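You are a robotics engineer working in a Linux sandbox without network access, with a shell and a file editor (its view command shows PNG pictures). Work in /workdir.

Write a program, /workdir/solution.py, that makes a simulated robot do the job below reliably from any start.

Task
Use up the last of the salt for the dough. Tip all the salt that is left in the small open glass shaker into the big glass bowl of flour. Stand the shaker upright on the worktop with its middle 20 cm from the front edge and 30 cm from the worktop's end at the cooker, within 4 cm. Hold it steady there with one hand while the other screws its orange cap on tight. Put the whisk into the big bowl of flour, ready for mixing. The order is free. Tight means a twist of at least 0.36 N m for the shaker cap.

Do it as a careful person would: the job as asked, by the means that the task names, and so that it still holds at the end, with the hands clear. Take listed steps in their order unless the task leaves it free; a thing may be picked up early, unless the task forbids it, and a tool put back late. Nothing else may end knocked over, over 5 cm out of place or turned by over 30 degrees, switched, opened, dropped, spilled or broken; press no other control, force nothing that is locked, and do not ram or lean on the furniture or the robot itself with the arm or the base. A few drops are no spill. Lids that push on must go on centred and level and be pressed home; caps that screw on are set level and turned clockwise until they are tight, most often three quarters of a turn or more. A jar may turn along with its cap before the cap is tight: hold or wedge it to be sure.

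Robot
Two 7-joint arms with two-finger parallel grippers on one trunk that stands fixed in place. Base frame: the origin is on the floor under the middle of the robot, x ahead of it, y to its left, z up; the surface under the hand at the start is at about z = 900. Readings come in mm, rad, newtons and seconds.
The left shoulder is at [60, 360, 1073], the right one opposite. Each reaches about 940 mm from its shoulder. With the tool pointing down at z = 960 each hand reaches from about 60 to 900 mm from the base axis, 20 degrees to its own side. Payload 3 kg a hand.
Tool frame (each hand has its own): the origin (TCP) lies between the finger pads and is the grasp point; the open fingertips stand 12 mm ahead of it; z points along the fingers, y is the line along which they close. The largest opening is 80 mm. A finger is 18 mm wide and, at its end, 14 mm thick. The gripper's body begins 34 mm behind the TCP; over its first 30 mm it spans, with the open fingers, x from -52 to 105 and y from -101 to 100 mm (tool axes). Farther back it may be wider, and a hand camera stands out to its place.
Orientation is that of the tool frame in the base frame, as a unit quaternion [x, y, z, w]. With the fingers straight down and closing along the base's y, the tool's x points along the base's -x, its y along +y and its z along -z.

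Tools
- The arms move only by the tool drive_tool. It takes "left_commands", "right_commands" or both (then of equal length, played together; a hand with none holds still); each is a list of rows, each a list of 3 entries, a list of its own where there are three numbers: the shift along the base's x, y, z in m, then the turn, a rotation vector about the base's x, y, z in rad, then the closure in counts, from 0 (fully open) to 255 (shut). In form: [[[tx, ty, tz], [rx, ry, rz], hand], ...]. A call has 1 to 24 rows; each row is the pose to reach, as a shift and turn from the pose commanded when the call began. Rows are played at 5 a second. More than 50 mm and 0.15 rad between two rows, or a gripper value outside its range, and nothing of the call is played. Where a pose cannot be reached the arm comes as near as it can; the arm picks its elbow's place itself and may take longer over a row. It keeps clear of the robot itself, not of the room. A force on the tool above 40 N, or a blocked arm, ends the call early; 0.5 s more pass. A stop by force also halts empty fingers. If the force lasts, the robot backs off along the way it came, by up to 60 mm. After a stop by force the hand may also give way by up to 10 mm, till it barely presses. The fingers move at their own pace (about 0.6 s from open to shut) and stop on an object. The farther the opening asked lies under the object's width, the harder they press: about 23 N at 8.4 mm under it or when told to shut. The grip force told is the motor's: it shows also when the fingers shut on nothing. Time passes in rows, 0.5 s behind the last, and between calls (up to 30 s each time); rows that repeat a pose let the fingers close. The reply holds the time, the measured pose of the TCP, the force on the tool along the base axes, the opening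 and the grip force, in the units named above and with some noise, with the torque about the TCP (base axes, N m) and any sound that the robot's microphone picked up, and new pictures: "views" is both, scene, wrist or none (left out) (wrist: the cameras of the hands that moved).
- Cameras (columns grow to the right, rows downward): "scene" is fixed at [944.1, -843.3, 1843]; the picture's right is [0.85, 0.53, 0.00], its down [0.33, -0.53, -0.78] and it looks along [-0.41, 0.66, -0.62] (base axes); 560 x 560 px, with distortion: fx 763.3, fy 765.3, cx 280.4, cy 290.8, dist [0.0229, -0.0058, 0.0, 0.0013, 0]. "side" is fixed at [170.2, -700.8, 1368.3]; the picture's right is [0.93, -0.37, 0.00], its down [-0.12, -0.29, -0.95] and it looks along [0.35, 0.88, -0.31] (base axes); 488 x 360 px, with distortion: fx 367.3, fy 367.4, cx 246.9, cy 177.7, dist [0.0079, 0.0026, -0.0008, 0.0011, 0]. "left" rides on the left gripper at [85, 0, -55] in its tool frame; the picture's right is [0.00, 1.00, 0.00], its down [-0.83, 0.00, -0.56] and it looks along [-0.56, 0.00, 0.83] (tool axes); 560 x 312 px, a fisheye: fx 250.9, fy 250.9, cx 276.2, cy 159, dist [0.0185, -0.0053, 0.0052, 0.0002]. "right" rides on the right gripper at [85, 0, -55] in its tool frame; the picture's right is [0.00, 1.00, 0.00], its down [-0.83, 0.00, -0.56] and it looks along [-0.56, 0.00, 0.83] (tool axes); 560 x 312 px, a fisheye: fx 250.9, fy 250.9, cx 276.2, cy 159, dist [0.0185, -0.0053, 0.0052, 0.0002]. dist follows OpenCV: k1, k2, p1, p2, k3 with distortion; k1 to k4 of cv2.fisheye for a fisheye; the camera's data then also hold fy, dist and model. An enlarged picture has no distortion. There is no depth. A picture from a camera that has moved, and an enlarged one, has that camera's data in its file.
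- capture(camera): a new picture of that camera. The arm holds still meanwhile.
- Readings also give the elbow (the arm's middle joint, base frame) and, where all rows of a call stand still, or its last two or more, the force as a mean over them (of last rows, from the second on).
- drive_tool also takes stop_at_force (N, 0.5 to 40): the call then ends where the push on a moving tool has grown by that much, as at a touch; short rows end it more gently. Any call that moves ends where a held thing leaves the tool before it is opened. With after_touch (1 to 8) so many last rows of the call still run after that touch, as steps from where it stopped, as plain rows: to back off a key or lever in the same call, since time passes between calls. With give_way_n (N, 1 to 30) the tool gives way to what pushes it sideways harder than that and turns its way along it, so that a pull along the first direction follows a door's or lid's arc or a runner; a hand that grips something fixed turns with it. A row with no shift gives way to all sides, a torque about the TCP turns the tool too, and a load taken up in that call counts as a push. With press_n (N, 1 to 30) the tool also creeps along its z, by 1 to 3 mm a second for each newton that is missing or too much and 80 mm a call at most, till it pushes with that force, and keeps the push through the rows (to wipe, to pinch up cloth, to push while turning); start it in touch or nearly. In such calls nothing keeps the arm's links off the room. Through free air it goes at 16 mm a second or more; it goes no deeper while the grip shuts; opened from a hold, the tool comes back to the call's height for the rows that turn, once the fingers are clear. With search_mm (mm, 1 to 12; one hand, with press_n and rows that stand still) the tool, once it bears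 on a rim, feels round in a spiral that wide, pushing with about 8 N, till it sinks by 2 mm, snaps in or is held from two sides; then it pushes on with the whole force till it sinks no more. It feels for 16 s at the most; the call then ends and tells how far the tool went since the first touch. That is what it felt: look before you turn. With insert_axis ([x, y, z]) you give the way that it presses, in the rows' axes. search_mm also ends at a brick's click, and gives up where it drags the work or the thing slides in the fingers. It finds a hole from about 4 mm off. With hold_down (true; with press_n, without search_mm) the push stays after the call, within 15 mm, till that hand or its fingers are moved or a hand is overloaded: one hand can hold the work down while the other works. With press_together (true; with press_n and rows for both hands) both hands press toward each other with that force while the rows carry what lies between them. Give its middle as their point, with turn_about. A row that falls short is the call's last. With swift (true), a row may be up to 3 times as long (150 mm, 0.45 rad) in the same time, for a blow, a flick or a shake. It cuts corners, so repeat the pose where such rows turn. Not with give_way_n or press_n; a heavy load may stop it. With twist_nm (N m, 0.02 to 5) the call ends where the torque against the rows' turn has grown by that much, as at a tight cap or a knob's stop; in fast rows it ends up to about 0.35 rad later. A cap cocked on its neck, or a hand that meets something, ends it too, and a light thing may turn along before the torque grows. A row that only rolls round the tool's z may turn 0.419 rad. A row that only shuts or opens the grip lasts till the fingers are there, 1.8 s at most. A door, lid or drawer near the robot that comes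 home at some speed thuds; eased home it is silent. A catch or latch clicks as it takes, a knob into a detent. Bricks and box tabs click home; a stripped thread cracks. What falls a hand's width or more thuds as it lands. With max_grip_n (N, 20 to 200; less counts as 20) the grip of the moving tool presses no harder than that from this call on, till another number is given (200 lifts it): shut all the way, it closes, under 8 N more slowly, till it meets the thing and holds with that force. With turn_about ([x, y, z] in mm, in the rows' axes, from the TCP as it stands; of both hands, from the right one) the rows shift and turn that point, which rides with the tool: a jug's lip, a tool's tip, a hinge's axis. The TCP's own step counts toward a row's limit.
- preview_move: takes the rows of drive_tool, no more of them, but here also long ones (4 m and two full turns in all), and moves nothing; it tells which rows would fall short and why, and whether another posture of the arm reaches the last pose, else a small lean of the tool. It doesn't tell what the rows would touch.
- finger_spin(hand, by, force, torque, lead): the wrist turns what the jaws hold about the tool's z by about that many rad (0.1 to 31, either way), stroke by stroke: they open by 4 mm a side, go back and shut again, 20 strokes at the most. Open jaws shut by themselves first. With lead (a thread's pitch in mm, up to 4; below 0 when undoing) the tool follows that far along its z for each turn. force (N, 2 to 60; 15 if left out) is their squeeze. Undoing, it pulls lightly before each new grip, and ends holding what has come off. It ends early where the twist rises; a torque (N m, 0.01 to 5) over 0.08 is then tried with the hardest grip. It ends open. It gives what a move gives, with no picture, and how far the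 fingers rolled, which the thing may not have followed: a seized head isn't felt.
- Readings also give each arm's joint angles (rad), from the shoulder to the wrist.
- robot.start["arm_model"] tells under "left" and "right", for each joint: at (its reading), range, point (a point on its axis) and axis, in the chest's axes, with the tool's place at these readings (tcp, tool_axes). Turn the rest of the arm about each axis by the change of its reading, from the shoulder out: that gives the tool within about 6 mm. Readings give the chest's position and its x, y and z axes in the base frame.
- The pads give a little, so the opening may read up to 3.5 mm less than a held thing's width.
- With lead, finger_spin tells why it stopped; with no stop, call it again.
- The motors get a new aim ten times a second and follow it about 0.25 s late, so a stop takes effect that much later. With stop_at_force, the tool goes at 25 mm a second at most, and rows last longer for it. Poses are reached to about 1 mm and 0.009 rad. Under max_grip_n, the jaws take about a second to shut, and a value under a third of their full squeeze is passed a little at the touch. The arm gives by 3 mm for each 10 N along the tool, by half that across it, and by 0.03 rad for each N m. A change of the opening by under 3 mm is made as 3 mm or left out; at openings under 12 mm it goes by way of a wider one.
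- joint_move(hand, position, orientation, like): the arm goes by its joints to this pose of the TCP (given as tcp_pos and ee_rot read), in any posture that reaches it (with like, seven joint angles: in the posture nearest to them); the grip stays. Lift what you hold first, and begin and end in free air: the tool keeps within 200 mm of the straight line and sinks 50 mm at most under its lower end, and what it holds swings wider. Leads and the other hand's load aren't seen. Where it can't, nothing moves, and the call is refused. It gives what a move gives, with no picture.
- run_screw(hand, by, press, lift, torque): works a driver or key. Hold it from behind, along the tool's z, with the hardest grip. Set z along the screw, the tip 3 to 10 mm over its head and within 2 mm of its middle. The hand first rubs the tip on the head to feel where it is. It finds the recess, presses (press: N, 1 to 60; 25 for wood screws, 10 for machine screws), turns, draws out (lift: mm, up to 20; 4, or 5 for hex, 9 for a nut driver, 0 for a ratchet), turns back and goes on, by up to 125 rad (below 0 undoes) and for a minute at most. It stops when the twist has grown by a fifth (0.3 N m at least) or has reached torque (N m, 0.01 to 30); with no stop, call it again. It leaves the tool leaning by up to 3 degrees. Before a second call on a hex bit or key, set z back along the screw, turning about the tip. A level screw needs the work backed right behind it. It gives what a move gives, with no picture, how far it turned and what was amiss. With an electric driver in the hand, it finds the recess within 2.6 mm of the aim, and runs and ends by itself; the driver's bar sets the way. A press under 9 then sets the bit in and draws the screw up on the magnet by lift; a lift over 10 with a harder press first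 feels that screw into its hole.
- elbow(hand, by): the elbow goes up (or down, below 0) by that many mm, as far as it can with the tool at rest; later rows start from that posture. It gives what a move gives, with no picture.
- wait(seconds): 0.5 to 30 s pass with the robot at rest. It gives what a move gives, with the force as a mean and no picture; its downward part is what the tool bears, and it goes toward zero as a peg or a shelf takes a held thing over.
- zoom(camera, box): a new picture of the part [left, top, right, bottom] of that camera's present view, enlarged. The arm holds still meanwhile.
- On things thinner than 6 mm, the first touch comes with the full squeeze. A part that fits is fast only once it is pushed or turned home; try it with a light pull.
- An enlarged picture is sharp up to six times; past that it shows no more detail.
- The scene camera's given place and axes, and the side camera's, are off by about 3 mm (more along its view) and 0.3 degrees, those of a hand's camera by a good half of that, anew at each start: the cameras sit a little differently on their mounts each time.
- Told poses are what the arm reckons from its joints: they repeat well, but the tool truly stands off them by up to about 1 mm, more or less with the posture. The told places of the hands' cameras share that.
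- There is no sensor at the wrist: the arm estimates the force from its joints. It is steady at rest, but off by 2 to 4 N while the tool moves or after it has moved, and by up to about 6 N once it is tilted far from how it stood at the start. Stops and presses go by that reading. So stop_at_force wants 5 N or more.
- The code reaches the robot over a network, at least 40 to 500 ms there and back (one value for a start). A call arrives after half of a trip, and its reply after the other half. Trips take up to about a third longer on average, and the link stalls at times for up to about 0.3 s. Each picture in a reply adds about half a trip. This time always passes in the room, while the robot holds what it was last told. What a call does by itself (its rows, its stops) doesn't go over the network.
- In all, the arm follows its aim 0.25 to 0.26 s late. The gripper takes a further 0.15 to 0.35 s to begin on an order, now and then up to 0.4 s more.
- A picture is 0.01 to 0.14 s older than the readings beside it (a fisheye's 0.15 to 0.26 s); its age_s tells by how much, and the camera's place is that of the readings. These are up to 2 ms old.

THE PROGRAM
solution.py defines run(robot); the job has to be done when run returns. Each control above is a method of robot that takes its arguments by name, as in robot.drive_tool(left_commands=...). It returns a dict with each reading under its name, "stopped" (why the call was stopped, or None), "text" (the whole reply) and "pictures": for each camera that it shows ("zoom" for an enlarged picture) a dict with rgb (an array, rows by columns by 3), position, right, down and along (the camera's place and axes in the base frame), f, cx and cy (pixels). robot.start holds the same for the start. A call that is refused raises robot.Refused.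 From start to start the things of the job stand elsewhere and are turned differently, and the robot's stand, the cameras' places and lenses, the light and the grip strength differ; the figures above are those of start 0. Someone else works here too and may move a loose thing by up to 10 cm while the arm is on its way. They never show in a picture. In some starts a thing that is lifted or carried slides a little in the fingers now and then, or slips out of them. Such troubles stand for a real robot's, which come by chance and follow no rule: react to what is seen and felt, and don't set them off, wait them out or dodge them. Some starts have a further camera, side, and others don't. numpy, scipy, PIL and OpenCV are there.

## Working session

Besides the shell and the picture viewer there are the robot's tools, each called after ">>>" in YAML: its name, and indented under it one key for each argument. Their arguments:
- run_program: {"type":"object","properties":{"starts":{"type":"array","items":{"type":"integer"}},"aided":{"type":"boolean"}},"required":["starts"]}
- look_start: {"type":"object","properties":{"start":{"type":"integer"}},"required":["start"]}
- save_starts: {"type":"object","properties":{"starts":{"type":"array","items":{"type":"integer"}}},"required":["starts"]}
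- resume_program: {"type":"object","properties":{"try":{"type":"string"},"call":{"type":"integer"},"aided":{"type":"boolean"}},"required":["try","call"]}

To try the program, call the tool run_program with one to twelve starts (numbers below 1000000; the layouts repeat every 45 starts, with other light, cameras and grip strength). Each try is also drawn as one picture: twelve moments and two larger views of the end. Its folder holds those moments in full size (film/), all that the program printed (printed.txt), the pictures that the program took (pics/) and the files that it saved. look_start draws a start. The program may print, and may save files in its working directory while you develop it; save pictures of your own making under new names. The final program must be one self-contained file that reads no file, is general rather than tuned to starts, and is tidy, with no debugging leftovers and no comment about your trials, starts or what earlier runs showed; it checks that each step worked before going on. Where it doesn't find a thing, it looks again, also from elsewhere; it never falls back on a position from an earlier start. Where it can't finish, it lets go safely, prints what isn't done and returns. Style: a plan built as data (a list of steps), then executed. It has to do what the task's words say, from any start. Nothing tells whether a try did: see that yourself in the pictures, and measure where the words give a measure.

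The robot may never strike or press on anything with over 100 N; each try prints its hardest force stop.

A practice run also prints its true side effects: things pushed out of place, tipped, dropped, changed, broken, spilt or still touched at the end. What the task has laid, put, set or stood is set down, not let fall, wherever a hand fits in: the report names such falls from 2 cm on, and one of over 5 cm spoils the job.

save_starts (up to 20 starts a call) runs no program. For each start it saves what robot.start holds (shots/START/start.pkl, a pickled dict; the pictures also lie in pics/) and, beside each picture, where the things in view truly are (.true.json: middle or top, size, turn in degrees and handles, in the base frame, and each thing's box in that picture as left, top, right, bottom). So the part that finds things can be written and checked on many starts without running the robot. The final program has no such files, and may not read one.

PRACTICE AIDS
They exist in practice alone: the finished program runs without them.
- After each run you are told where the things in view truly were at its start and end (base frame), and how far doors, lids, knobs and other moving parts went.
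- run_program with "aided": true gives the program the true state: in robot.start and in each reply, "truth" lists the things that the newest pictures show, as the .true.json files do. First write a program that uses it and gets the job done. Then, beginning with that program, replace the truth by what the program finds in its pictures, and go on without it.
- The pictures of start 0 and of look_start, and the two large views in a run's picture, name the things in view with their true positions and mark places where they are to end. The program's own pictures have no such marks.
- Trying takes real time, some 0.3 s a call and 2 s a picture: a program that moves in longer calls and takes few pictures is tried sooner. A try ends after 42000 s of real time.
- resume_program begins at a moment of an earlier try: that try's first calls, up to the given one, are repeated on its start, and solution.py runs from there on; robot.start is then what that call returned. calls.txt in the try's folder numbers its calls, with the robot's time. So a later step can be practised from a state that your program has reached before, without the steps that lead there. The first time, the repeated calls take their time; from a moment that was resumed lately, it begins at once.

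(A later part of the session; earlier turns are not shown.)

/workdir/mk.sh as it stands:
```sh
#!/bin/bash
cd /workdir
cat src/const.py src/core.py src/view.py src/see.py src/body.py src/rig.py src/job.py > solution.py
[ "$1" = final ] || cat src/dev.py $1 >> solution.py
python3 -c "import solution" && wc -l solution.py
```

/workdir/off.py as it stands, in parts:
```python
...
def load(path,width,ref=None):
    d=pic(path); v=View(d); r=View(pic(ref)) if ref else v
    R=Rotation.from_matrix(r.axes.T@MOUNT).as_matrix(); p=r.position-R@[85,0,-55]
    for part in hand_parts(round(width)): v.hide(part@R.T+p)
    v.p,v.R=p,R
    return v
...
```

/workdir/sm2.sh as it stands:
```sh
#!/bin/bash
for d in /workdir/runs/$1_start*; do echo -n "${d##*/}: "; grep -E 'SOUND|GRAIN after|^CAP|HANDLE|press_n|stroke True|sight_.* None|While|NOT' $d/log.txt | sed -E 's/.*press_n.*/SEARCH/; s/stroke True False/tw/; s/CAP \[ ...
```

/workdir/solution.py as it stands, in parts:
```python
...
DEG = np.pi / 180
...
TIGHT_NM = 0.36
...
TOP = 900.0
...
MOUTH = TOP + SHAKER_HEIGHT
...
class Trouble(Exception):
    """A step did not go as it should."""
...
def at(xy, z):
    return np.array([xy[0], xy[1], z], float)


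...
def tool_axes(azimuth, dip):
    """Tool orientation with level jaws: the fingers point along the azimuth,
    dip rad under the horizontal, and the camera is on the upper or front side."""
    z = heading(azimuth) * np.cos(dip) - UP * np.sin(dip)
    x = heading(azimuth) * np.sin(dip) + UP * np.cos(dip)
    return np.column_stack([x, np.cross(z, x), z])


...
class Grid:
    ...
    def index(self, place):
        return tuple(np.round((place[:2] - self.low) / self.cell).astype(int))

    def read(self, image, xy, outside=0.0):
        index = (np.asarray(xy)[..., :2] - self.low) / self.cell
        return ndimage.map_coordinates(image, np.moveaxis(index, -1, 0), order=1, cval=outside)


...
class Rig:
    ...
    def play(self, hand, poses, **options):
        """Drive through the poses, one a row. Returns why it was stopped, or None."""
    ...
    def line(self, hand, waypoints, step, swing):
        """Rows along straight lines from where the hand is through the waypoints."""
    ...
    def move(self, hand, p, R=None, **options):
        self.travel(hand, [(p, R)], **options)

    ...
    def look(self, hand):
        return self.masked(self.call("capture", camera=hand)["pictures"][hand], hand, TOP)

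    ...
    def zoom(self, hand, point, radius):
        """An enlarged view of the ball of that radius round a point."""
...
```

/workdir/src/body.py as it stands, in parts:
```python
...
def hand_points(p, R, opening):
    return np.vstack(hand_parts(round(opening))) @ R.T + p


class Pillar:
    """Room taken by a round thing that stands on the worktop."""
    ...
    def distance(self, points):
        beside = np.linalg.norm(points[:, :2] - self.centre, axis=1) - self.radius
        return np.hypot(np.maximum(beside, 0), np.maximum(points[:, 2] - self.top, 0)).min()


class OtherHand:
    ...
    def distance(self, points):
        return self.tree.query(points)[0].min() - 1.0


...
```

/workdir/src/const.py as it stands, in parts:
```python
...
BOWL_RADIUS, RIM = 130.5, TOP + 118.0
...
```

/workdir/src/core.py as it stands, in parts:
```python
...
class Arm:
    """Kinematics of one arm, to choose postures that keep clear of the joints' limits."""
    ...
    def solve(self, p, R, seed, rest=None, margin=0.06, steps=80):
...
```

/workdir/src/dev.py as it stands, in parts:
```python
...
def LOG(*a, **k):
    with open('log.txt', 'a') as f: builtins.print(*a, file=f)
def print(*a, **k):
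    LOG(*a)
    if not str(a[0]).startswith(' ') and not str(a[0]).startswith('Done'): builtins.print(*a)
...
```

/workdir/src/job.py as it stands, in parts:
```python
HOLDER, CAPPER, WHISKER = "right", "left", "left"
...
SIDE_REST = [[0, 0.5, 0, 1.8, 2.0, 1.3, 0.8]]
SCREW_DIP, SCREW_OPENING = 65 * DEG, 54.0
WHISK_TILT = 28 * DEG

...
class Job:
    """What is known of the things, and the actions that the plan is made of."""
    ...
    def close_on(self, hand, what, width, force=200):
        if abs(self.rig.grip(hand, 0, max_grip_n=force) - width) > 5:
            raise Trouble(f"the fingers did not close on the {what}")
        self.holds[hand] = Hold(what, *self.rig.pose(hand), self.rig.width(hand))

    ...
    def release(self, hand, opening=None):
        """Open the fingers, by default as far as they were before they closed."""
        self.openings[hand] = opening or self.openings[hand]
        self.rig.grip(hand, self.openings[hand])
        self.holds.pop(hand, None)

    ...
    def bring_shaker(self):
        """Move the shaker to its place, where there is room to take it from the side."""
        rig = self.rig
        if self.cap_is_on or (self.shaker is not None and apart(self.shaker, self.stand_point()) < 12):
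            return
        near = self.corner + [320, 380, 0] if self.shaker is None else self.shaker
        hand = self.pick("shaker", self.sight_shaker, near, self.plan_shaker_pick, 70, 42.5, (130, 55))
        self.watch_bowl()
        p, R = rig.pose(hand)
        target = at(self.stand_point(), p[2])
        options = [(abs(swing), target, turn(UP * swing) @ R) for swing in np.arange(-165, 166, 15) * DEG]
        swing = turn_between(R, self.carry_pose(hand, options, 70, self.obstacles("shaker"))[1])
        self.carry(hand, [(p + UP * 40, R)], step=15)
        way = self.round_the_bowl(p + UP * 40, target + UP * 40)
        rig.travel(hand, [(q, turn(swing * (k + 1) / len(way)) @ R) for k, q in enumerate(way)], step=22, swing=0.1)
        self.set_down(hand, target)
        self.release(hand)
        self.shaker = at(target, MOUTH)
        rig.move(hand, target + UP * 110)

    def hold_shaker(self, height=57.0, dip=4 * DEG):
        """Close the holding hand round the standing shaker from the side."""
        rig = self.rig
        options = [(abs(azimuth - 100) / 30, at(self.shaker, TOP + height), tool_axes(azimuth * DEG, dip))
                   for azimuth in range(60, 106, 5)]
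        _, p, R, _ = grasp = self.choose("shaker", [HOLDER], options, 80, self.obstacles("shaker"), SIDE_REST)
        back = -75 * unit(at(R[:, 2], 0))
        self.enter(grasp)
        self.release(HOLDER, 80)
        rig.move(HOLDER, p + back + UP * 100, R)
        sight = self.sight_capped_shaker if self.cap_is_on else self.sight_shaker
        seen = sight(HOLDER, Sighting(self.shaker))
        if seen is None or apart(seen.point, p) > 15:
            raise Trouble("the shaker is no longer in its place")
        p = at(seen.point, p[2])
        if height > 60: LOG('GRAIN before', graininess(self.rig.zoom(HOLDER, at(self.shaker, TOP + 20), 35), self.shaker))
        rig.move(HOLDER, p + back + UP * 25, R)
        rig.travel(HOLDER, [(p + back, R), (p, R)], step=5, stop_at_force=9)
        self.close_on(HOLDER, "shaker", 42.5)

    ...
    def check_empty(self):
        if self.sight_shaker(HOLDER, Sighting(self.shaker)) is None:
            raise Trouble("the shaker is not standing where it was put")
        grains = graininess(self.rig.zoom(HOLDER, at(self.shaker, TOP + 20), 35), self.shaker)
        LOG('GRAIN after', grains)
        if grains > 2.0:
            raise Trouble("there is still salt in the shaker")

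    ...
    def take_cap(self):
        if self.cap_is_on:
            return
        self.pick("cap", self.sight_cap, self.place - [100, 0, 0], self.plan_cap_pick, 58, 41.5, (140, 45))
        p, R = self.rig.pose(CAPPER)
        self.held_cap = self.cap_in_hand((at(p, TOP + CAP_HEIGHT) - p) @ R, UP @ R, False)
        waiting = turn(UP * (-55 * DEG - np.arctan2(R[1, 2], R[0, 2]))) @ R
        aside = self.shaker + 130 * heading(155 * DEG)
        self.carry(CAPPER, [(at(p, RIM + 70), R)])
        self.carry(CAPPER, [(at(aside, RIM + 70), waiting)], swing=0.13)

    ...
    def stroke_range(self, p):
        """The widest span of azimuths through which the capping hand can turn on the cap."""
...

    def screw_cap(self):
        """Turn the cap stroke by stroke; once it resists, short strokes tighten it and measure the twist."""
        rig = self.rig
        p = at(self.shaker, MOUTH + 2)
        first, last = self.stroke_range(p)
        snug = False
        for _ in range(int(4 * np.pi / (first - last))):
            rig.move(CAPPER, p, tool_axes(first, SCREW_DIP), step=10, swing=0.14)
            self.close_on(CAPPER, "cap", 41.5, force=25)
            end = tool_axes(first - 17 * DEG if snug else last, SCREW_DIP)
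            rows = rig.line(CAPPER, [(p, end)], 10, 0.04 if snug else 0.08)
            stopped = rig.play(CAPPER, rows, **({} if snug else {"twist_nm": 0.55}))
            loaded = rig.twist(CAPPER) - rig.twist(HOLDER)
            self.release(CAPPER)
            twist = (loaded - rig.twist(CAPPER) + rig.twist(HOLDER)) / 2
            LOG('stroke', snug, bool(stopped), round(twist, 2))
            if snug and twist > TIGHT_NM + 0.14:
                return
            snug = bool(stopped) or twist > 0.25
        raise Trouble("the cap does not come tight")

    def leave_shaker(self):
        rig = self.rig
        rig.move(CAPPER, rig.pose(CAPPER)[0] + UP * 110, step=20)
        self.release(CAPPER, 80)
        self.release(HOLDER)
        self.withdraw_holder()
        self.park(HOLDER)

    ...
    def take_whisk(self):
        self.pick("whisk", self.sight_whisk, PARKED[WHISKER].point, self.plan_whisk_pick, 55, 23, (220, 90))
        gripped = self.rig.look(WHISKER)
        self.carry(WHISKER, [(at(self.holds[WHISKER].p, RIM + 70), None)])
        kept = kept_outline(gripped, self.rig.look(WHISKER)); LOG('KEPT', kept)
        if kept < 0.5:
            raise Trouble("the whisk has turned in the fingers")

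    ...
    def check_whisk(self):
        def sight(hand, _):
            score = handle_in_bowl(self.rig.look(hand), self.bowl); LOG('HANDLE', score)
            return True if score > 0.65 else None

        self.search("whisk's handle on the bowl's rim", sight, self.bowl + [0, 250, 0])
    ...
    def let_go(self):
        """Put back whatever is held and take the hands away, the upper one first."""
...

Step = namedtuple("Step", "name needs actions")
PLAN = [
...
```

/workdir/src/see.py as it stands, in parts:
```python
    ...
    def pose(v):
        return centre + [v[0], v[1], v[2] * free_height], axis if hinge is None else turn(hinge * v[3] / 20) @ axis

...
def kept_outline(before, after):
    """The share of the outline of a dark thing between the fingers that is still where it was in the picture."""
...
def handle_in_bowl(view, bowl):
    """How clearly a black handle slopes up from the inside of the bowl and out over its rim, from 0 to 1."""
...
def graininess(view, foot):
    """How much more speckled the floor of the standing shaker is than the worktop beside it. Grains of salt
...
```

```bash
cd /workdir && python3 - <<'E'
import re
s=open('src/job.py').read()
s=s.replace("""        if height > 60: LOG('GRAIN before', graininess(self.rig.zoom(HOLDER, at(self.shaker, TOP + 20), 35), self.shaker))
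""","")
s=re.sub(r"^ +LOG\('(RING|CAP|MOUTH|==)'.*\n","",s,flags=re.M)
s=s.replace("""        grains = graininess(self.rig.zoom(HOLDER, at(self.shaker, TOP + 20), 35), self.shaker)
        LOG('GRAIN after', grains)
        if grains > 2.0:
""","""        if graininess(self.rig.zoom(HOLDER, at(self.shaker, TOP + 20), 35), self.shaker) > 2.0:
""")
s=s.replace("""        kept = kept_outline(gripped, self.rig.look(WHISKER)); LOG('KEPT', kept)
        if kept < 0.5:
""","""        if kept_outline(gripped, self.rig.look(WHISKER)) < 0.5:
""")
s=s.replace("""            score = handle_in_bowl(self.rig.look(hand), self.bowl); LOG('HANDLE', score)
            return True if score > 0.65 else None
""","""            return True if handle_in_bowl(self.rig.look(hand), self.bowl) > 0.65 else None
""")
a=s.index('    def screw_cap'); b=s.index('    def leave_shaker')
s=s[:a]+'''    def stroke(self, p, first, last, swing, **options):
        """Grip the cap, turn it between two azimuths and let go. Returns whether it was stopped on the way,
        and the twist that both wrists bore at its end."""
        rig = self.rig
        rig.move(CAPPER, p, tool_axes(first, SCREW_DIP), step=10, swing=0.14)
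        self.close_on(CAPPER, "cap", CAP_GRIP, force=25)
        stopped = rig.play(CAPPER, rig.line(CAPPER, [(p, tool_axes(last, SCREW_DIP))], 10, swing), **options)
        loaded = rig.twist(CAPPER) - rig.twist(HOLDER)
        self.release(CAPPER)
        return bool(stopped), (loaded - rig.twist(CAPPER) + rig.twist(HOLDER)) / 2

    def screw_cap(self):
        """Turn the cap stroke by stroke; once it resists, short strokes tighten it and measure the twist."""
        p = at(self.shaker, MOUTH + 2)
        first, last = self.stroke_range(p)
        snug = False
        for _ in range(int(4 * np.pi / (first - last))):
            if snug:
                stopped, twist = self.stroke(p, first, first - 17 * DEG, 0.04)
                if twist > TIGHT_NM + TWIST_MARGIN:
                    return
            else:
                stopped, twist = self.stroke(p, first, last, 0.08, twist_nm=0.55)
            snug = stopped or twist > 0.25
        raise Trouble("the cap does not come tight")

'''+s[b:]
s=s.replace("self.plan_shaker_pick, 70, 42.5,","self.plan_shaker_pick, 70, SHAKER_GRIP,").replace('"shaker", 42.5)','"shaker", SHAKER_GRIP)')
s=s.replace("self.plan_cap_pick, 58, 41.5,","self.plan_cap_pick, 58, CAP_GRIP,").replace("self.plan_whisk_pick, 55, 23,","self.plan_whisk_pick, 55, WHISK_GRIP,")
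s=s.replace("""SCREW_DIP, SCREW_OPENING = 65 * DEG, 54.0
""","""SHAKER_GRIP, CAP_GRIP, WHISK_GRIP = 42.5, 41.5, 23.0
SCREW_DIP, SCREW_OPENING, TWIST_MARGIN = 65 * DEG, 54.0, 0.14
""")
a=s.index('Step = namedtuple')
s=s[:a]+'''Step = namedtuple("Step", "goal needs actions")
SURVEY = Step("find the worktop's corner and the bowl", None, [Job.survey])
SALT = Step("tip the salt into the bowl", SURVEY,
            [Job.bring_shaker, Job.lift_shaker, Job.pour, Job.stand_shaker, Job.check_empty])
CAP = Step("stand the shaker in its place and screw its cap on", SALT,
           [Job.bring_shaker, Job.take_cap, Job.hold_shaker, Job.set_cap, Job.screw_cap, Job.leave_shaker,
            Job.check_cap])
WHISK = Step("put the whisk into the bowl", SURVEY, [Job.take_whisk, Job.lay_whisk, Job.check_whisk])
PLAN = [SURVEY, SALT, CAP, WHISK]


def attempt(job, step, tries=8):
    """Carry out a step. After trouble, or a fit that breaks down, put things back and begin it again."""
    for setbacks in range(tries):
        job.setbacks = setbacks
        try:
            if job.holds:
                raise Trouble("a hand is not free")
            for action in step.actions:
                action(job)
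            return True
        except (Trouble, ValueError) as trouble:
            print(f"While trying to {step.goal}: {trouble}.")
            job.let_go()
    return False


def run(robot):
    job, done = Job(robot), []
    for step in PLAN:
        if (step.needs is None or step.needs in done) and attempt(job, step):
            done.append(step)
    for step in PLAN:
        print(f"{'Done' if step in done else 'NOT done'}: {step.goal}.")
'''
open('src/job.py','w').write(s)
d=open('src/dev.py').read()
d+='''
def _logfn(name, tag):
    f = globals()[name]
    def g(*a, **k):
        r = f(*a, **k); LOG(tag, r); return r
    globals()[name] = g
for _a, _b in (('graininess', 'GRAIN after'), ('kept_outline', 'KEPT'), ('handle_in_bowl', 'HANDLE'), ('fit_mouth', 'MOUTH')): _logfn(_a, _b)
_st = Job.stroke
def _stroke(self, p, first, last, swing, **o):
    r = _st(self, p, first, last, swing, **o); LOG('stroke', not o, r[0], round(r[1], 2)); return r
Job.stroke = _stroke
_ci = Job.cap_in_hand
def _cih(self, top, axis, t):
    r = _ci(self, top, axis, t); R = self.rig.pose('left')[1]
    if t: LOG('CAP', r[0] - top, 'dz', round((R @ (r[0] - top))[2], 1), 'tilt', np.degrees(np.arcsin(np.cross(axis, r[1])[1])).round(1))
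    return r
Job.cap_in_hand = _cih
_ri = Job.ring_in_hand
def _rih(self, m, axis):
    r = _ri(self, m, axis); LOG('RING', r[0] - m, np.degrees(np.arcsin(np.cross(axis, r[1])[1])).round(1)); return r
Job.ring_in_hand = _rih
def _named(f):
    def g(job): LOG('==', f.__name__); f(job)
    return g
for _s in PLAN: _s.actions[:] = [_named(f) for f in _s.actions]
'''
open('src/dev.py','w').write(d)
E
grep -n LOG src/job.py src/see.py; sed -i "s/GRAIN after|^CAP|HANDLE/GRAIN after|^CAP|KEPT|HANDLE/" sm2.sh; ./mk.sh final; awk 'length>120' solution.py; python3 -m pyflakes solution.py 2>&1 | head; ./mk.sh; head -c 900 runs/027_start60/calls.txt
```

```text
1360 solution.py
    zone = ndimage.binary_erosion(before.clear, iterations=10) & (np.abs(np.arange(before.size[0]) - before.centre[0]) < 70)
                   for cost, flip in ((0, np.pi), (2, 0)) for shift in (0, 15, 30, -15) for skew in (0, 12, -12, 24, -24)]
python3.13: No module named pyflakes
1437 solution.py
1 0.1 s capture
2 0.4 s capture
3 2.2 s drive_tool
4 4.0 s drive_tool
5 4.2 s capture
6 6.5 s drive_tool
7 6.7 s capture
8 9.2 s drive_tool
9 9.3 s capture
10 10.6 s zoom
11 10.9 s capture
12 19.7 s joint_move
13 21.0 s drive_tool
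14 22.9 s drive_tool
15 23.1 s zoom
16 24.7 s drive_tool
17 24.9 s zoom
18 26.8 s drive_tool
19 30.1 s drive_tool
20 31.9 s drive_tool
21 32.1 s capture
22 33.8 s drive_tool
23 38.6 s drive_tool
24 39.9 s drive_tool
25 45.4 s drive_tool
26 46.6 s drive_tool
27 48.5 s drive_tool
28 53.8 s drive_tool
29 56.1 s drive_tool
30 57.8 s drive_tool
31 60.3 s drive_tool
32 65.5 s joint_move
33 67.6 s drive_tool
34 67.8 s capture
35 68.9 s zoom
36 69.2 s capture
37 77.6 s joint_move
38 79.1 s drive_tool
39 80.8 s drive_tool
40 81.0 s zoom
41 82.7 s drive_tool
42 82.9 s zoom
43 84.7 s drive_tool
44 88.0 s drive_tool
45 89.9 s drive_tool
46 90.1 s capture
47 91.8 s drive_to
```

>>> run_program:
  starts: [45,46,48,49,51,52,53,54,56,57,58,59]
  aided: true

```text
start 45: the program ran to its end; ended at 357 s after 173 calls; force stops 0; side effects: none; picture: runs/028_start45/film.png
truly, at the start (base frame, mm): salt shaker middle [738.0, -44.0, 949.0], turned -180.0 degrees; glass mixing bowl middle [454.0, 34.0, 959.0], turned 171.0 degrees; worktop front top [475.0, 300.0, 900.0], turned -90.0 degrees; whisk middle [445.0, 413.0, 922.0], turned 154.0 degrees; shaker cap middle [430.0, -150.0, 911.0], turned -90.0 degrees
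truly, at the end (base frame, mm): salt shaker middle [560.0, -159.0, 949.0], turned 176.0 degrees; glass mixing bowl middle [454.0, 34.0, 959.0], turned 171.0 degrees; worktop front top [475.0, 300.0, 900.0], turned -90.0 degrees; whisk middle [459.0, 55.0, 992.0], turned -111.0 degrees; shaker cap middle [560.0, -159.0, 991.0], turned 133.0 degrees
truly, parts that move: kitchen scale tare button slides from 0 (shut) to 2 (open) mm: -0 at the start, -0 to -0 on the way, -0 at the end; top baking unit drawer slides from 0 (shut) to 475 (open) mm: 0 at the start, 0 to 0 on the way, 0 at the end; second baking unit drawer slides from 0 (shut) to 475 (open) mm: 0 at the start, 0 to 0 on the way, 0 at the end; cooker front left knob turns from 180 (shut) to 0 (open) degrees: 180 at the start, 180 to 180 on the way, 180 at the end; right baking cupboard door turns from 0 (shut) to 108 (open) degrees: 0 at the start, 0 to 0 on the way, 0 at the end
While trying to stand the shaker in its place and screw its cap on: there is no room to turn the cap.

start 46: the program ran to its end; ended at 278 s after 155 calls; force stops 0; side effects: none; picture: runs/028_start46/film.png
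truly, at the start (base frame, mm): salt shaker middle [727.0, -159.0, 949.0], turned 73.0 degrees; glass mixing bowl middle [590.0, 70.0, 959.0], turned -90.0 degrees; worktop front top [525.0, 300.0, 900.0], turned -90.0 degrees; whisk middle [560.0, 451.0, 922.0], turned -40.0 degrees; shaker cap middle [480.0, -150.0, 911.0], turned -90.0 degrees
truly, at the end (base frame, mm): salt shaker middle [598.0, -162.0, 949.0], turned 34.0 degrees; glass mixing bowl middle [590.0, 70.0, 959.0], turned -90.0 degrees; worktop front top [525.0, 300.0, 900.0], turned -90.0 degrees; whisk middle [594.0, 92.0, 991.0], turned -111.0 degrees
truly, parts that move: kitchen scale tare button slides from 0 (shut) to 2 (open) mm: -0 at the start, -0 to -0 on the way, -0 at the end; top baking unit drawer slides from 0 (shut) to 475 (open) mm: 0 at the start, 0 to 0 on the way, 0 at the end; second baking unit drawer slides from 0 (shut) to 475 (open) mm: 0 at the start, 0 to 0 on the way, 0 at the end; cooker front left knob turns from 180 (shut) to 0 (open) degrees: 180 at the start, 180 to 180 on the way, 180 at the end; right baking cupboard door turns from 0 (shut) to 108 (open) degrees: 0 at the start, 0 to 0 on the way, 0 at the end

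start 48: the program ran to its end; ended at 285 s after 155 calls; force stops 0; side effects: none; picture: runs/028_start48/film.png
truly, at the start (base frame, mm): salt shaker middle [751.0, -160.0, 949.0], turned -151.0 degrees; glass mixing bowl middle [448.0, 70.0, 959.0], turned -15.0 degrees; worktop front top [475.0, 300.0, 900.0], turned -90.0 degrees; whisk middle [400.0, 420.0, 922.0], turned -103.0 degrees; kitchen scale tare button middle [652.0, 146.0, 919.0], slid to -0.0 (shut 0.0, open 2.0); shaker cap middle [430.0, -150.0, 911.0], turned -90.0 degrees; kitchen scale middle [735.0, 205.0, 909.0], turned -87.0 degrees
truly, at the end (base frame, mm): salt shaker middle [552.0, -158.0, 949.0], turned -156.0 degrees; glass mixing bowl middle [448.0, 70.0, 959.0], turned -15.0 degrees; worktop front top [475.0, 300.0, 900.0], turned -90.0 degrees; whisk middle [459.0, 90.0, 991.0], turned -109.0 degrees; shaker cap middle [552.0, -158.0, 991.0], turned 163.0 degrees
truly, parts that move: kitchen scale tare button slides from 0 (shut) to 2 (open) mm: -0 at the start, -0 to -0 on the way, -0 at the end; top baking unit drawer slides from 0 (shut) to 475 (open) mm: 0 at the start, 0 to 0 on the way, 0 at the end; second baking unit drawer slides from 0 (shut) to 475 (open) mm: 0 at the start, 0 to 0 on the way, 0 at the end; cooker front left knob turns from 180 (shut) to 0 (open) degrees: 180 at the start, 180 to 180 on the way, 180 at the end; right baking cupboard door turns from 0 (shut) to 108 (open) degrees: 0 at the start, 0 to 0 on the way, 0 at the end

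start 49: the program ran to its end; ended at 312 s after 155 calls; force stops 0; side effects: none; picture: runs/028_start49/film.png
truly, at the start (base frame, mm): salt shaker middle [835.0, -86.0, 949.0], turned 94.0 degrees; glass mixing bowl middle [525.0, 53.0, 959.0], turned 0.0 degrees; worktop front top [525.0, 300.0, 900.0], turned -90.0 degrees; whisk middle [507.0, 314.0, 921.0], turned 5.0 degrees
truly, at the end (base frame, mm): salt shaker middle [604.0, -162.0, 949.0], turned 54.0 degrees; glass mixing bowl middle [525.0, 53.0, 959.0], turned 0.0 degrees; worktop front top [525.0, 300.0, 900.0], turned -90.0 degrees; whisk middle [529.0, 75.0, 991.0], turned -109.0 degrees
truly, parts that move: kitchen scale tare button slides from 0 (shut) to 2 (open) mm: -0 at the start, -0 to -0 on the way, -0 at the end; top baking unit drawer slides from 0 (shut) to 475 (open) mm: 0 at the start, 0 to 0 on the way, 0 at the end; second baking unit drawer slides from 0 (shut) to 475 (open) mm: 0 at the start, 0 to 0 on the way, 0 at the end; cooker front left knob turns from 180 (shut) to 0 (open) degrees: 180 at the start, 180 to 180 on the way, 180 at the end; right baking cupboard door turns from 0 (shut) to 108 (open) degrees: 0 at the start, 0 to 0 on the way, 0 at the end

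start 51: the program ran to its end; ended at 291 s after 155 calls; force stops 0; side effects: none; picture: runs/028_start51/film.png
truly, at the start (base frame, mm): salt shaker middle [784.0, -104.0, 949.0], turned -151.0 degrees; glass mixing bowl middle [573.0, 80.0, 959.0], turned 90.0 degrees; worktop front top [575.0, 300.0, 900.0], turned -90.0 degrees; whisk middle [589.0, 426.0, 922.0], turned -110.0 degrees
truly, at the end (base frame, mm): salt shaker middle [648.0, -150.0, 949.0], turned -155.0 degrees; glass mixing bowl middle [573.0, 80.0, 959.0], turned 90.0 degrees; worktop front top [575.0, 300.0, 900.0], turned -90.0 degrees; whisk middle [579.0, 102.0, 991.0], turned -110.0 degrees
truly, parts that move: kitchen scale tare button slides from 0 (shut) to 2 (open) mm: -0 at the start, -0 to -0 on the way, -0 at the end; top baking unit drawer slides from 0 (shut) to 475 (open) mm: 0 at the start, 0 to 0 on the way, 0 at the end; second baking unit drawer slides from 0 (shut) to 475 (open) mm: 0 at the start, 0 to 0 on the way, 0 at the end; cooker front left knob turns from 180 (shut) to 0 (open) degrees: 180 at the start, 180 to 180 on the way, 180 at the end; right baking cupboard door turns from 0 (shut) to 108 (open) degrees: 0 at the start, 0 to 0 on the way, 0 at the end

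start 52: the program ran to its end; ended at 318 s after 158 calls; force stops 0; side effects: none; picture: runs/028_start52/film.png
truly, at the start (base frame, mm): salt shaker middle [819.0, 6.0, 949.0], turned 73.0 degrees; glass mixing bowl middle [540.0, 70.0, 959.0], turned -90.0 degrees; worktop front top [475.0, 300.0, 900.0], turned -90.0 degrees; whisk middle [442.0, 463.0, 922.0], turned 47.0 degrees; kitchen scale tare button middle [652.0, 146.0, 919.0], slid to -0.0 (shut 0.0, open 2.0); shaker cap middle [430.0, -150.0, 911.0], turned -90.0 degrees; kitchen scale middle [735.0, 205.0, 909.0], turned -87.0 degrees
truly, at the end (base frame, mm): salt shaker middle [546.0, -163.0, 949.0], turned 34.0 degrees; glass mixing bowl middle [540.0, 70.0, 959.0], turned -90.0 degrees; worktop front top [475.0, 300.0, 900.0], turned -90.0 degrees; whisk middle [543.0, 93.0, 990.0], turned -109.0 degrees; shaker cap middle [546.0, -163.0, 991.0], turned -178.0 degrees
truly, parts that move: kitchen scale tare button slides from 0 (shut) to 2 (open) mm: -0 at the start, -0 to -0 on the way, -0 at the end; top baking unit drawer slides from 0 (shut) to 475 (open) mm: 0 at the start, 0 to 0 on the way, 0 at the end; second baking unit drawer slides from 0 (shut) to 475 (open) mm: 0 at the start, 0 to 0 on the way, 0 at the end; cooker front left knob turns from 180 (shut) to 0 (open) degrees: 180 at the start, 180 to 180 on the way, 180 at the end; right baking cupboard door turns from 0 (shut) to 108 (open) degrees: 0 at the start, 0 to 0 on the way, 0 at the end

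start 53: the program ran to its end; ended at 310 s after 156 calls; force stops 0; side effects: none; picture: runs/028_start53/film.png
truly, at the start (base frame, mm): salt shaker middle [745.0, -157.0, 949.0], turned -145.0 degrees; glass mixing bowl middle [540.0, 70.0, 959.0], turned -90.0 degrees; worktop front top [475.0, 300.0, 900.0], turned -90.0 degrees; whisk middle [568.0, 471.0, 922.0], turned 80.0 degrees; kitchen scale tare button middle [652.0, 146.0, 919.0], slid to -0.0 (shut 0.0, open 2.0)
truly, at the end (base frame, mm): salt shaker middle [547.0, -164.0, 949.0], turned -154.0 degrees; glass mixing bowl middle [540.0, 70.0, 959.0], turned -90.0 degrees; worktop front top [475.0, 300.0, 900.0], turned -90.0 degrees; whisk middle [534.0, 93.0, 991.0], turned -93.0 degrees; shaker cap middle [547.0, -164.0, 991.0], turned -176.0 degrees
truly, parts that move: kitchen scale tare button slides from 0 (shut) to 2 (open) mm: -0 at the start, -0 to -0 on the way, -0 at the end; top baking unit drawer slides from 0 (shut) to 475 (open) mm: 0 at the start, 0 to 0 on the way, 0 at the end; second baking unit drawer slides from 0 (shut) to 475 (open) mm: 0 at the start, 0 to 0 on the way, 0 at the end; cooker front left knob turns from 180 (shut) to 0 (open) degrees: 180 at the start, 180 to 180 on the way, 180 at the end

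start 54: the program ran to its end; ended at 284 s after 156 calls; force stops 0; side effects: none; picture: runs/028_start54/film.png
truly, at the start (base frame, mm): salt shaker middle [725.0, -208.0, 949.0], turned 65.0 degrees; glass mixing bowl middle [496.0, 32.0, 959.0], turned -76.0 degrees; worktop front top [525.0, 250.0, 900.0], turned -90.0 degrees; whisk middle [577.0, 391.0, 922.0], turned 72.0 degrees; shaker cap middle [480.0, -200.0, 911.0], turned -90.0 degrees
truly, at the end (base frame, mm): salt shaker middle [599.0, -200.0, 949.0], turned 56.0 degrees; glass mixing bowl middle [496.0, 32.0, 959.0], turned -76.0 degrees; worktop front top [525.0, 250.0, 900.0], turned -90.0 degrees; whisk middle [496.0, 54.0, 991.0], turned -102.0 degrees; shaker cap middle [599.0, -200.0, 991.0], turned 171.0 degrees
truly, parts that move: kitchen scale tare button slides from 0 (shut) to 2 (open) mm: -0 at the start, -0 to -0 on the way, -0 at the end; top baking unit drawer slides from 0 (shut) to 475 (open) mm: 0 at the start, 0 to 0 on the way, 0 at the end; second baking unit drawer slides from 0 (shut) to 475 (open) mm: 0 at the start, 0 to 0 on the way, 0 at the end; cooker front left knob turns from 180 (shut) to 0 (open) degrees: 180 at the start, 180 to 180 on the way, 180 at the end; right baking cupboard door turns from 0 (shut) to 108 (open) degrees: 0 at the start, 0 to 0 on the way, 0 at the end

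start 56: the program ran to its end; ended at 317 s after 172 calls; force stops 0; side effects: none; picture: runs/028_start56/film.png
truly, at the start (base frame, mm): salt shaker middle [711.0, -17.0, 949.0], turned -81.0 degrees; glass mixing bowl middle [540.0, 70.0, 959.0], turned -90.0 degrees; worktop front top [475.0, 300.0, 900.0], turned -90.0 degrees; whisk middle [490.0, 485.0, 922.0], turned 13.0 degrees; kitchen scale tare button middle [652.0, 146.0, 919.0], slid to -0.0 (shut 0.0, open 2.0)
truly, at the end (base frame, mm): salt shaker middle [549.0, -166.0, 949.0], turned -94.0 degrees; glass mixing bowl middle [540.0, 70.0, 959.0], turned -90.0 degrees; worktop front top [475.0, 300.0, 900.0], turned -90.0 degrees; whisk middle [544.0, 92.0, 991.0], turned -110.0 degrees; shaker cap middle [549.0, -166.0, 991.0], turned 150.0 degrees
truly, parts that move: kitchen scale tare button slides from 0 (shut) to 2 (open) mm: -0 at the start, -0 to -0 on the way, -0 at the end; top baking unit drawer slides from 0 (shut) to 475 (open) mm: 0 at the start, 0 to 0 on the way, 0 at the end; second baking unit drawer slides from 0 (shut) to 475 (open) mm: 0 at the start, 0 to 0 on the way, 0 at the end; cooker front left knob turns from 180 (shut) to 0 (open) degrees: 180 at the start, 180 to 180 on the way, 180 at the end; right baking cupboard door turns from 0 (shut) to 108 (open) degrees: 0 at the start, 0 to 0 on the way, 0 at the end
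While trying to tip the salt into the bowl: the right hand was stopped: stopped in row 7 (right hand): the held thing left the tool; the commanded pose is now the measured one.

start 57: the program ran to its end; ended at 279 s after 156 calls; force stops 0; side effects: none; picture: runs/028_start57/film.png
truly, at the start (base frame, mm): salt shaker middle [714.0, -162.0, 949.0], turned -19.0 degrees; glass mixing bowl middle [590.0, 20.0, 959.0], turned -90.0 degrees; worktop front top [525.0, 250.0, 900.0], turned -90.0 degrees; whisk middle [511.0, 339.0, 922.0], turned 30.0 degrees
truly, at the end (base frame, mm): salt shaker middle [601.0, -212.0, 949.0], turned -53.0 degrees; glass mixing bowl middle [590.0, 20.0, 959.0], turned -90.0 degrees; worktop front top [525.0, 250.0, 900.0], turned -90.0 degrees; whisk middle [597.0, 41.0, 991.0], turned -112.0 degrees; kitchen scale tare button middle [702.0, 96.0, 919.0], slid to -0.0 (shut 0.0, open 2.0); shaker cap middle [601.0, -212.0, 991.0], turned -176.0 degrees
truly, parts that move: kitchen scale tare button slides from 0 (shut) to 2 (open) mm: -0 at the start, -0 to -0 on the way, -0 at the end; top baking unit drawer slides from 0 (shut) to 475 (open) mm: 0 at the start, 0 to 0 on the way, 0 at the end; second baking unit drawer slides from 0 (shut) to 475 (open) mm: 0 at the start, 0 to 0 on the way, 0 at the end; cooker front left knob turns from 180 (shut) to 0 (open) degrees: 180 at the start, 180 to 180 on the way, 180 at the end; right baking cupboard door turns from 0 (shut) to 108 (open) degrees: 0 at the start, 0 to 0 on the way, 0 at the end

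start 58: the program ran to its end; ended at 306 s after 155 calls; force stops 0; side effects: none; picture: runs/028_start58/film.png
truly, at the start (base frame, mm): salt shaker middle [642.0, -210.0, 949.0], turned -158.0 degrees; glass mixing bowl middle [448.0, 50.0, 959.0], turned -102.0 degrees; worktop front top [475.0, 300.0, 900.0], turned -90.0 degrees; whisk middle [550.0, 509.0, 922.0], turned -89.0 degrees
truly, at the end (base frame, mm): salt shaker middle [556.0, -161.0, 949.0], turned -158.0 degrees; glass mixing bowl middle [448.0, 50.0, 959.0], turned -102.0 degrees; worktop front top [475.0, 300.0, 900.0], turned -90.0 degrees; whisk middle [456.0, 71.0, 992.0], turned -110.0 degrees; shaker cap middle [556.0, -161.0, 991.0], turned 171.0 degrees
truly, parts that move: top baking unit drawer slides from 0 (shut) to 475 (open) mm: 0 at the start, 0 to 0 on the way, 0 at the end; kitchen scale tare button slides from 0 (shut) to 2 (open) mm: -0 at the start, -0 to -0 on the way, -0 at the end; second baking unit drawer slides from 0 (shut) to 475 (open) mm: 0 at the start, 0 to 0 on the way, 0 at the end; cooker front left knob turns from 180 (shut) to 0 (open) degrees: 180 at the start, 180 to 180 on the way, 180 at the end

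start 59: the program ran to its end; ended at 333 s after 157 calls; force stops 0; side effects: none; picture: runs/028_start59/film.png
truly, at the start (base frame, mm): salt shaker middle [805.0, 96.0, 949.0], turned 26.0 degrees; glass mixing bowl middle [549.0, 102.0, 959.0], turned -102.0 degrees; worktop front top [575.0, 350.0, 900.0], turned -90.0 degrees; whisk middle [595.0, 503.0, 922.0], turned -118.0 degrees; shaker cap middle [530.0, -100.0, 911.0], turned -90.0 degrees
truly, at the end (base frame, mm): salt shaker middle [651.0, -110.0, 949.0], turned 24.0 degrees; glass mixing bowl middle [549.0, 102.0, 959.0], turned -102.0 degrees; worktop front top [575.0, 350.0, 900.0], turned -90.0 degrees; whisk middle [557.0, 123.0, 991.0], turned -110.0 degrees
truly, parts that move: kitchen scale tare button slides from 0 (shut) to 2 (open) mm: -0 at the start, -0 to -0 on the way, -0 at the end; top baking unit drawer slides from 0 (shut) to 475 (open) mm: 0 at the start, 0 to 0 on the way, 0 at the end; second baking unit drawer slides from 0 (shut) to 475 (open) mm: 0 at the start, 0 to 0 on the way, 0 at the end; cooker front left knob turns from 180 (shut) to 0 (open) degrees: 180 at the start, 180 to 180 on the way, 180 at the end
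```

```bash
cd /workdir; ./sm2.sh 028 | cut -c1-260; grep -B22 -A3 'no room' runs/028_start45/log.txt | cut -c1-170; grep -E 'stroke_range|choose cap|sight_bowl' runs/028_start45/log.txt | cut -c1-150; for d in runs/028_start*; do grep -h stroke_range $d/log.txt | python3 -c "
import sys,re
print([round(float(x)*57.3) for l in sys.stdin for x in re.findall(r'\((-?[0-9.]+)\)',l)],end=' ')"; done
```

```text
028_start45: gr 0.78;dz 0.4 tilt 1.2;!! there is no room to turn the cap.;tw 0.76;KEPT 1.0;HANDLE 0.97;
028_start46: gr 0.82;dz 0.2 tilt 1.4;tw 0.65;KEPT 1.0;HANDLE 0.90;
028_start48: gr 0.71;dz 0.3 tilt 1.5;tw 0.54;KEPT 0.75;HANDLE 0.95;
028_start49: gr 0.63;dz 0.1 tilt 1.8;tw 0.57;KEPT 1.0;HANDLE 0.87;
028_start51: gr 0.69;dz -0.2 tilt 1.0;tw 0.58;KEPT 1.0;HANDLE 0.95;
028_start52: gr 0.77;dz 0.5 tilt 1.8;tw 0.66;KEPT 1.0;HANDLE 0.98;
028_start53: gr 0.85;dz 0.2 tilt 1.2;tw 0.61;KEPT 1.0;HANDLE 0.92;
028_start54: gr 0.95;dz 0.2 tilt 1.0;tw 0.54;KEPT 1.0;HANDLE 0.90;
028_start56: !! the right hand was stopped: stopped in row 7 (right hand): the held thing left the tool;gr 0.72;dz -0.7 tilt 1.4;tw 0.42;tw 0.51;KEPT 1.0;HANDLE 0.91;
028_start57: gr 0.82;dz 0.2 tilt 1.3;tw 0.67;KEPT 1.0;HANDLE 0.90;
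028_start58: gr 0.80;dz -0.3 tilt 1.7;tw 0.63;KEPT 1.0;HANDLE 0.94;
028_start59: gr 1.01;dz 0.0 tilt 1.5;tw 0.62;KEPT 0.94;HANDLE 0.92;
  [73] t134.9 drive_tool right n3 [592.9, -357.6, 1210.0] F[-0.7, 3.8, 2.2] w80.0 
  [74] t137.0 drive_tool right n7 [571.2, -234.9, 1056.4] F[0.8, 3.3, 3.8] w80.0 
  [75] tNone zoom right
        TRUE shaker cap ([441.0, -107.0, 1081.0], 0, 170.0)
    -> sight_shaker Sighting(point=array([ 558.2, -160.9,  998. ]), azimuth=0.0)
  [76] t138.9 drive_tool right n4 [571.2, -235.3, 982.6] F[-0.3, 2.6, 1.8] w80.0 
  [77] t144.2 drive_tool right n23 [558.4, -160.4, 956.9] F[-0.2, 1.5, 1.8] w80.0 stop_at_force=9
  [78] t146.3 drive_tool right n3 [558.6, -160.5, 957.0] F[0.1, 1.6, 2.0] w42.0 
== set_cap
    -> carry [ 558.2 -160.9 1000.9] [-90.3  50.1] room 11
  [79] t152.3 drive_tool left n12 [558.4, -113.3, 1042.6] F[2.9, 1.2, 1.1] w41.6 
  [80] tNone zoom left
        TRUE salt shaker ([558.0, -159.0, 949.0], 0, 179.0)
        TRUE shaker cap ([558.0, -114.0, 1036.0], 0, 135.0)
CAP [-1.6  0.4 -1.9] dz 0.4 tilt 1.2
  [81] tNone zoom left
MOUTH [ 559.9 -158.2  998. ]
  [82] t155.1 drive_tool left n7 [558.4, -158.1, 1022.4] F[1.6, 0.7, 0.4] w41.6 
  [83] t156.2 drive_tool left n2 [559.0, -159.4, 1021.5] F[1.9, 0.4, 0.8] w41.6 
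  [84] t160.1 drive_tool left n16 [558.2, -158.7, 1000.5] F[2.7, 0.7, 2.4] w41.6 stop_at_force=5
  [85] t161.7 drive_tool left n3 [557.9, -158.7, 1000.1] F[1.7, 0.3, 1.5] w53.6 
== screw_cap
While trying to stand the shaker in its place and screw its cap on: there is no room to turn the cap.
  [86] t163.6 drive_tool left n3 [558.0, -158.7, 1000.1] F[1.8, 0.4, 1.5] w53.6 
  [87] t166.3 drive_tool left n10 [558.4, -30.5, 1210.0] F[2.2, 0.7, 1.4] w53.6 
  [88] t172.0 joint_move left n0 [480.1, 330.4, 1375.3] F[0.4, -0.9, 2.2] w53.6 
    -> sight_bowl [451.6  31.  900. ]
    -> sight_bowl [451.5  31.2 900. ]
    -> sight_bowl [451.4  31.2 900. ]
    -> sight_bowl [451.1  32.7 900. ]
    -> sight_bowl [451.5  31.6 900. ]
    -> choose cap left [ 429.9 -149.1  917.7] [45. 50.] [ 1.4  0.7 -0.1  0.8 -0.6  2.  -1.2] room 12
    -> choose cap left [ 560.3 -159.4 1000. ] [-60.  65.] [ 0.8  0.  -0.   1.8  0.2  0.9 -3.5] room 13
    -> stroke_range (np.float64(-0.2792526803190927), np.float64(-1.117010721276371))
    -> sight_bowl [451.5  30.8 900. ]
    -> sight_bowl [449.1  29.1 900. ]
[-16, -64] [-13, -61] [-13, -61] [-13, -61] [-10, -58] [-13, -61] [-19, -67] [-13, -61] [-13, -61] [-13, -61] [-10, -58] [-13, -61] 
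```

```bash
cd /workdir && cat > /tmp/a.py <<'E'
import pickle,sys,glob
sys.path.insert(0,'/workdir')
src=''.join(open(f'/workdir/src/{f}.py').read() for f in 'const core view see body rig job'.split()); exec(src)
np.set_printoptions(precision=2,suppress=True,linewidth=200)
S=pickle.load(open('/workdir/shots/0/start.pkl','rb'))
arm=Arm(S['arm_model']['left'],S['chest position'],S['chest axes']); print(arm.low,arm.high)
obs=[Pillar([451.5,31.6],BOWL_RADIUS,RIM),OtherHand(np.array([558.6,-160.5,957]),tool_axes(100*DEG,4*DEG),42)]
p=np.array([558.2,-160.9,1000.9])
for dip in (50,55,60,65):
    print(dip,[(az,round(min(obs[0].distance(hand_points(p,tool_axes(az*DEG,dip*DEG),54)),99)),round(obs[1].distance(hand_points(p,tool_axes(az*DEG,dip*DEG),54)))) for az in range(-100,0,10)])
q=arm.solve(np.array([429.9,-149.1,917.7]),tool_axes(45*DEG,50*DEG),[1.4,0.7,-0.1,0.8,-0.6,2.,-1.2])
for az in range(45,-95,-15):
    q=arm.solve(np.array([440,-110,1088.]) if az>-60 else p+[0,0,40],tool_axes(az*DEG,50*DEG),q); print(az,q)
    if q is None: break
E
python3 /tmp/a.py; grep -h -A1 '== set_cap' runs/028*/log.txt runs/022*/log.txt runs/023*/log.txt | grep carry | cut -c1-80 | awk '{print $(NF-3),$(NF-2),$NF}' | tr '\n' ';'
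```

```text
[-2.86 -1.73 -2.86  0.1  -2.86 -0.58 -3.65] [2.86 1.73 2.86 3.04 2.86 3.12 2.08]
50 [(-100, 3, 15), (-90, 11, 18), (-80, 7, 19), (-70, 5, 18), (-60, 7, 16), (-50, 5, 11), (-40, 7, 7), (-30, 12, 6), (-20, 1, 5), (-10, 0, 4)]
55 [(-100, 6, 15), (-90, 16, 18), (-80, 12, 19), (-70, 11, 18), (-60, 12, 16), (-50, 11, 12), (-40, 12, 8), (-30, 16, 6), (-20, 5, 5), (-10, 0, 4)]
60 [(-100, 10, 15), (-90, 21, 18), (-80, 17, 19), (-70, 16, 18), (-60, 17, 15), (-50, 16, 12), (-40, 17, 8), (-30, 20, 6), (-20, 8, 6), (-10, 2, 5)]
65 [(-100, 14, 14), (-90, 25, 14), (-80, 21, 14), (-70, 21, 14), (-60, 22, 14), (-50, 21, 12), (-40, 22, 9), (-30, 25, 7), (-20, 11, 6), (-10, 5, 3)]
45 [ 1.21  0.28 -0.14  1.72 -0.63  1.42 -1.09]
30 [ 1.2   0.17 -0.13  1.88 -0.73  1.22 -1.24]
15 [ 1.18  0.09 -0.13  2.02 -0.81  1.   -1.39]
0 [ 1.14  0.02 -0.15  2.13 -0.87  0.78 -1.57]
-15 [ 1.11 -0.02 -0.18  2.22 -0.89  0.55 -1.79]
-30 [ 1.09 -0.04 -0.22  2.28 -0.79  0.32 -2.11]
-45 [ 1.13 -0.05 -0.28  2.35 -0.39  0.15 -2.71]
-60 [ 0.4   0.37  0.44  1.96  0.17  0.17 -3.59]
-75 [-0.15  0.6   1.01  1.91 -0.28  0.3  -3.59]
-90 [-0.35  1.03  1.36  1.79 -0.77  0.62 -3.59]
[-90.3 50.1] 11;[-60.2 64.8] 13;[-60.7 64.6] 13;65. ] 13;[-60. 64.9] 13;[-59.8 65.2] 13;[-60.3 64.9] 13;[-59.1 65.1] 12;65. ] 12;65. ] 14;[-58.9 64.8] 12;[-59.9 65.2] 13;[-59.5 64.8] 13;65. ] 13;[-60.8 65.3] 13;[-60.6 64.9] 13;[-60.5 65.1] 13;[-60.5 64.8] 13;[-99.4 64.7] 13;65. ] 13;[-60. 65.1] 13;65. ] 13;[-59.6 65.1] 13;[-60.1 65.1] 12;[-59.6 65.2] 13;[-60.4 65.1] 13;[-60. 65.3] 13;
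```

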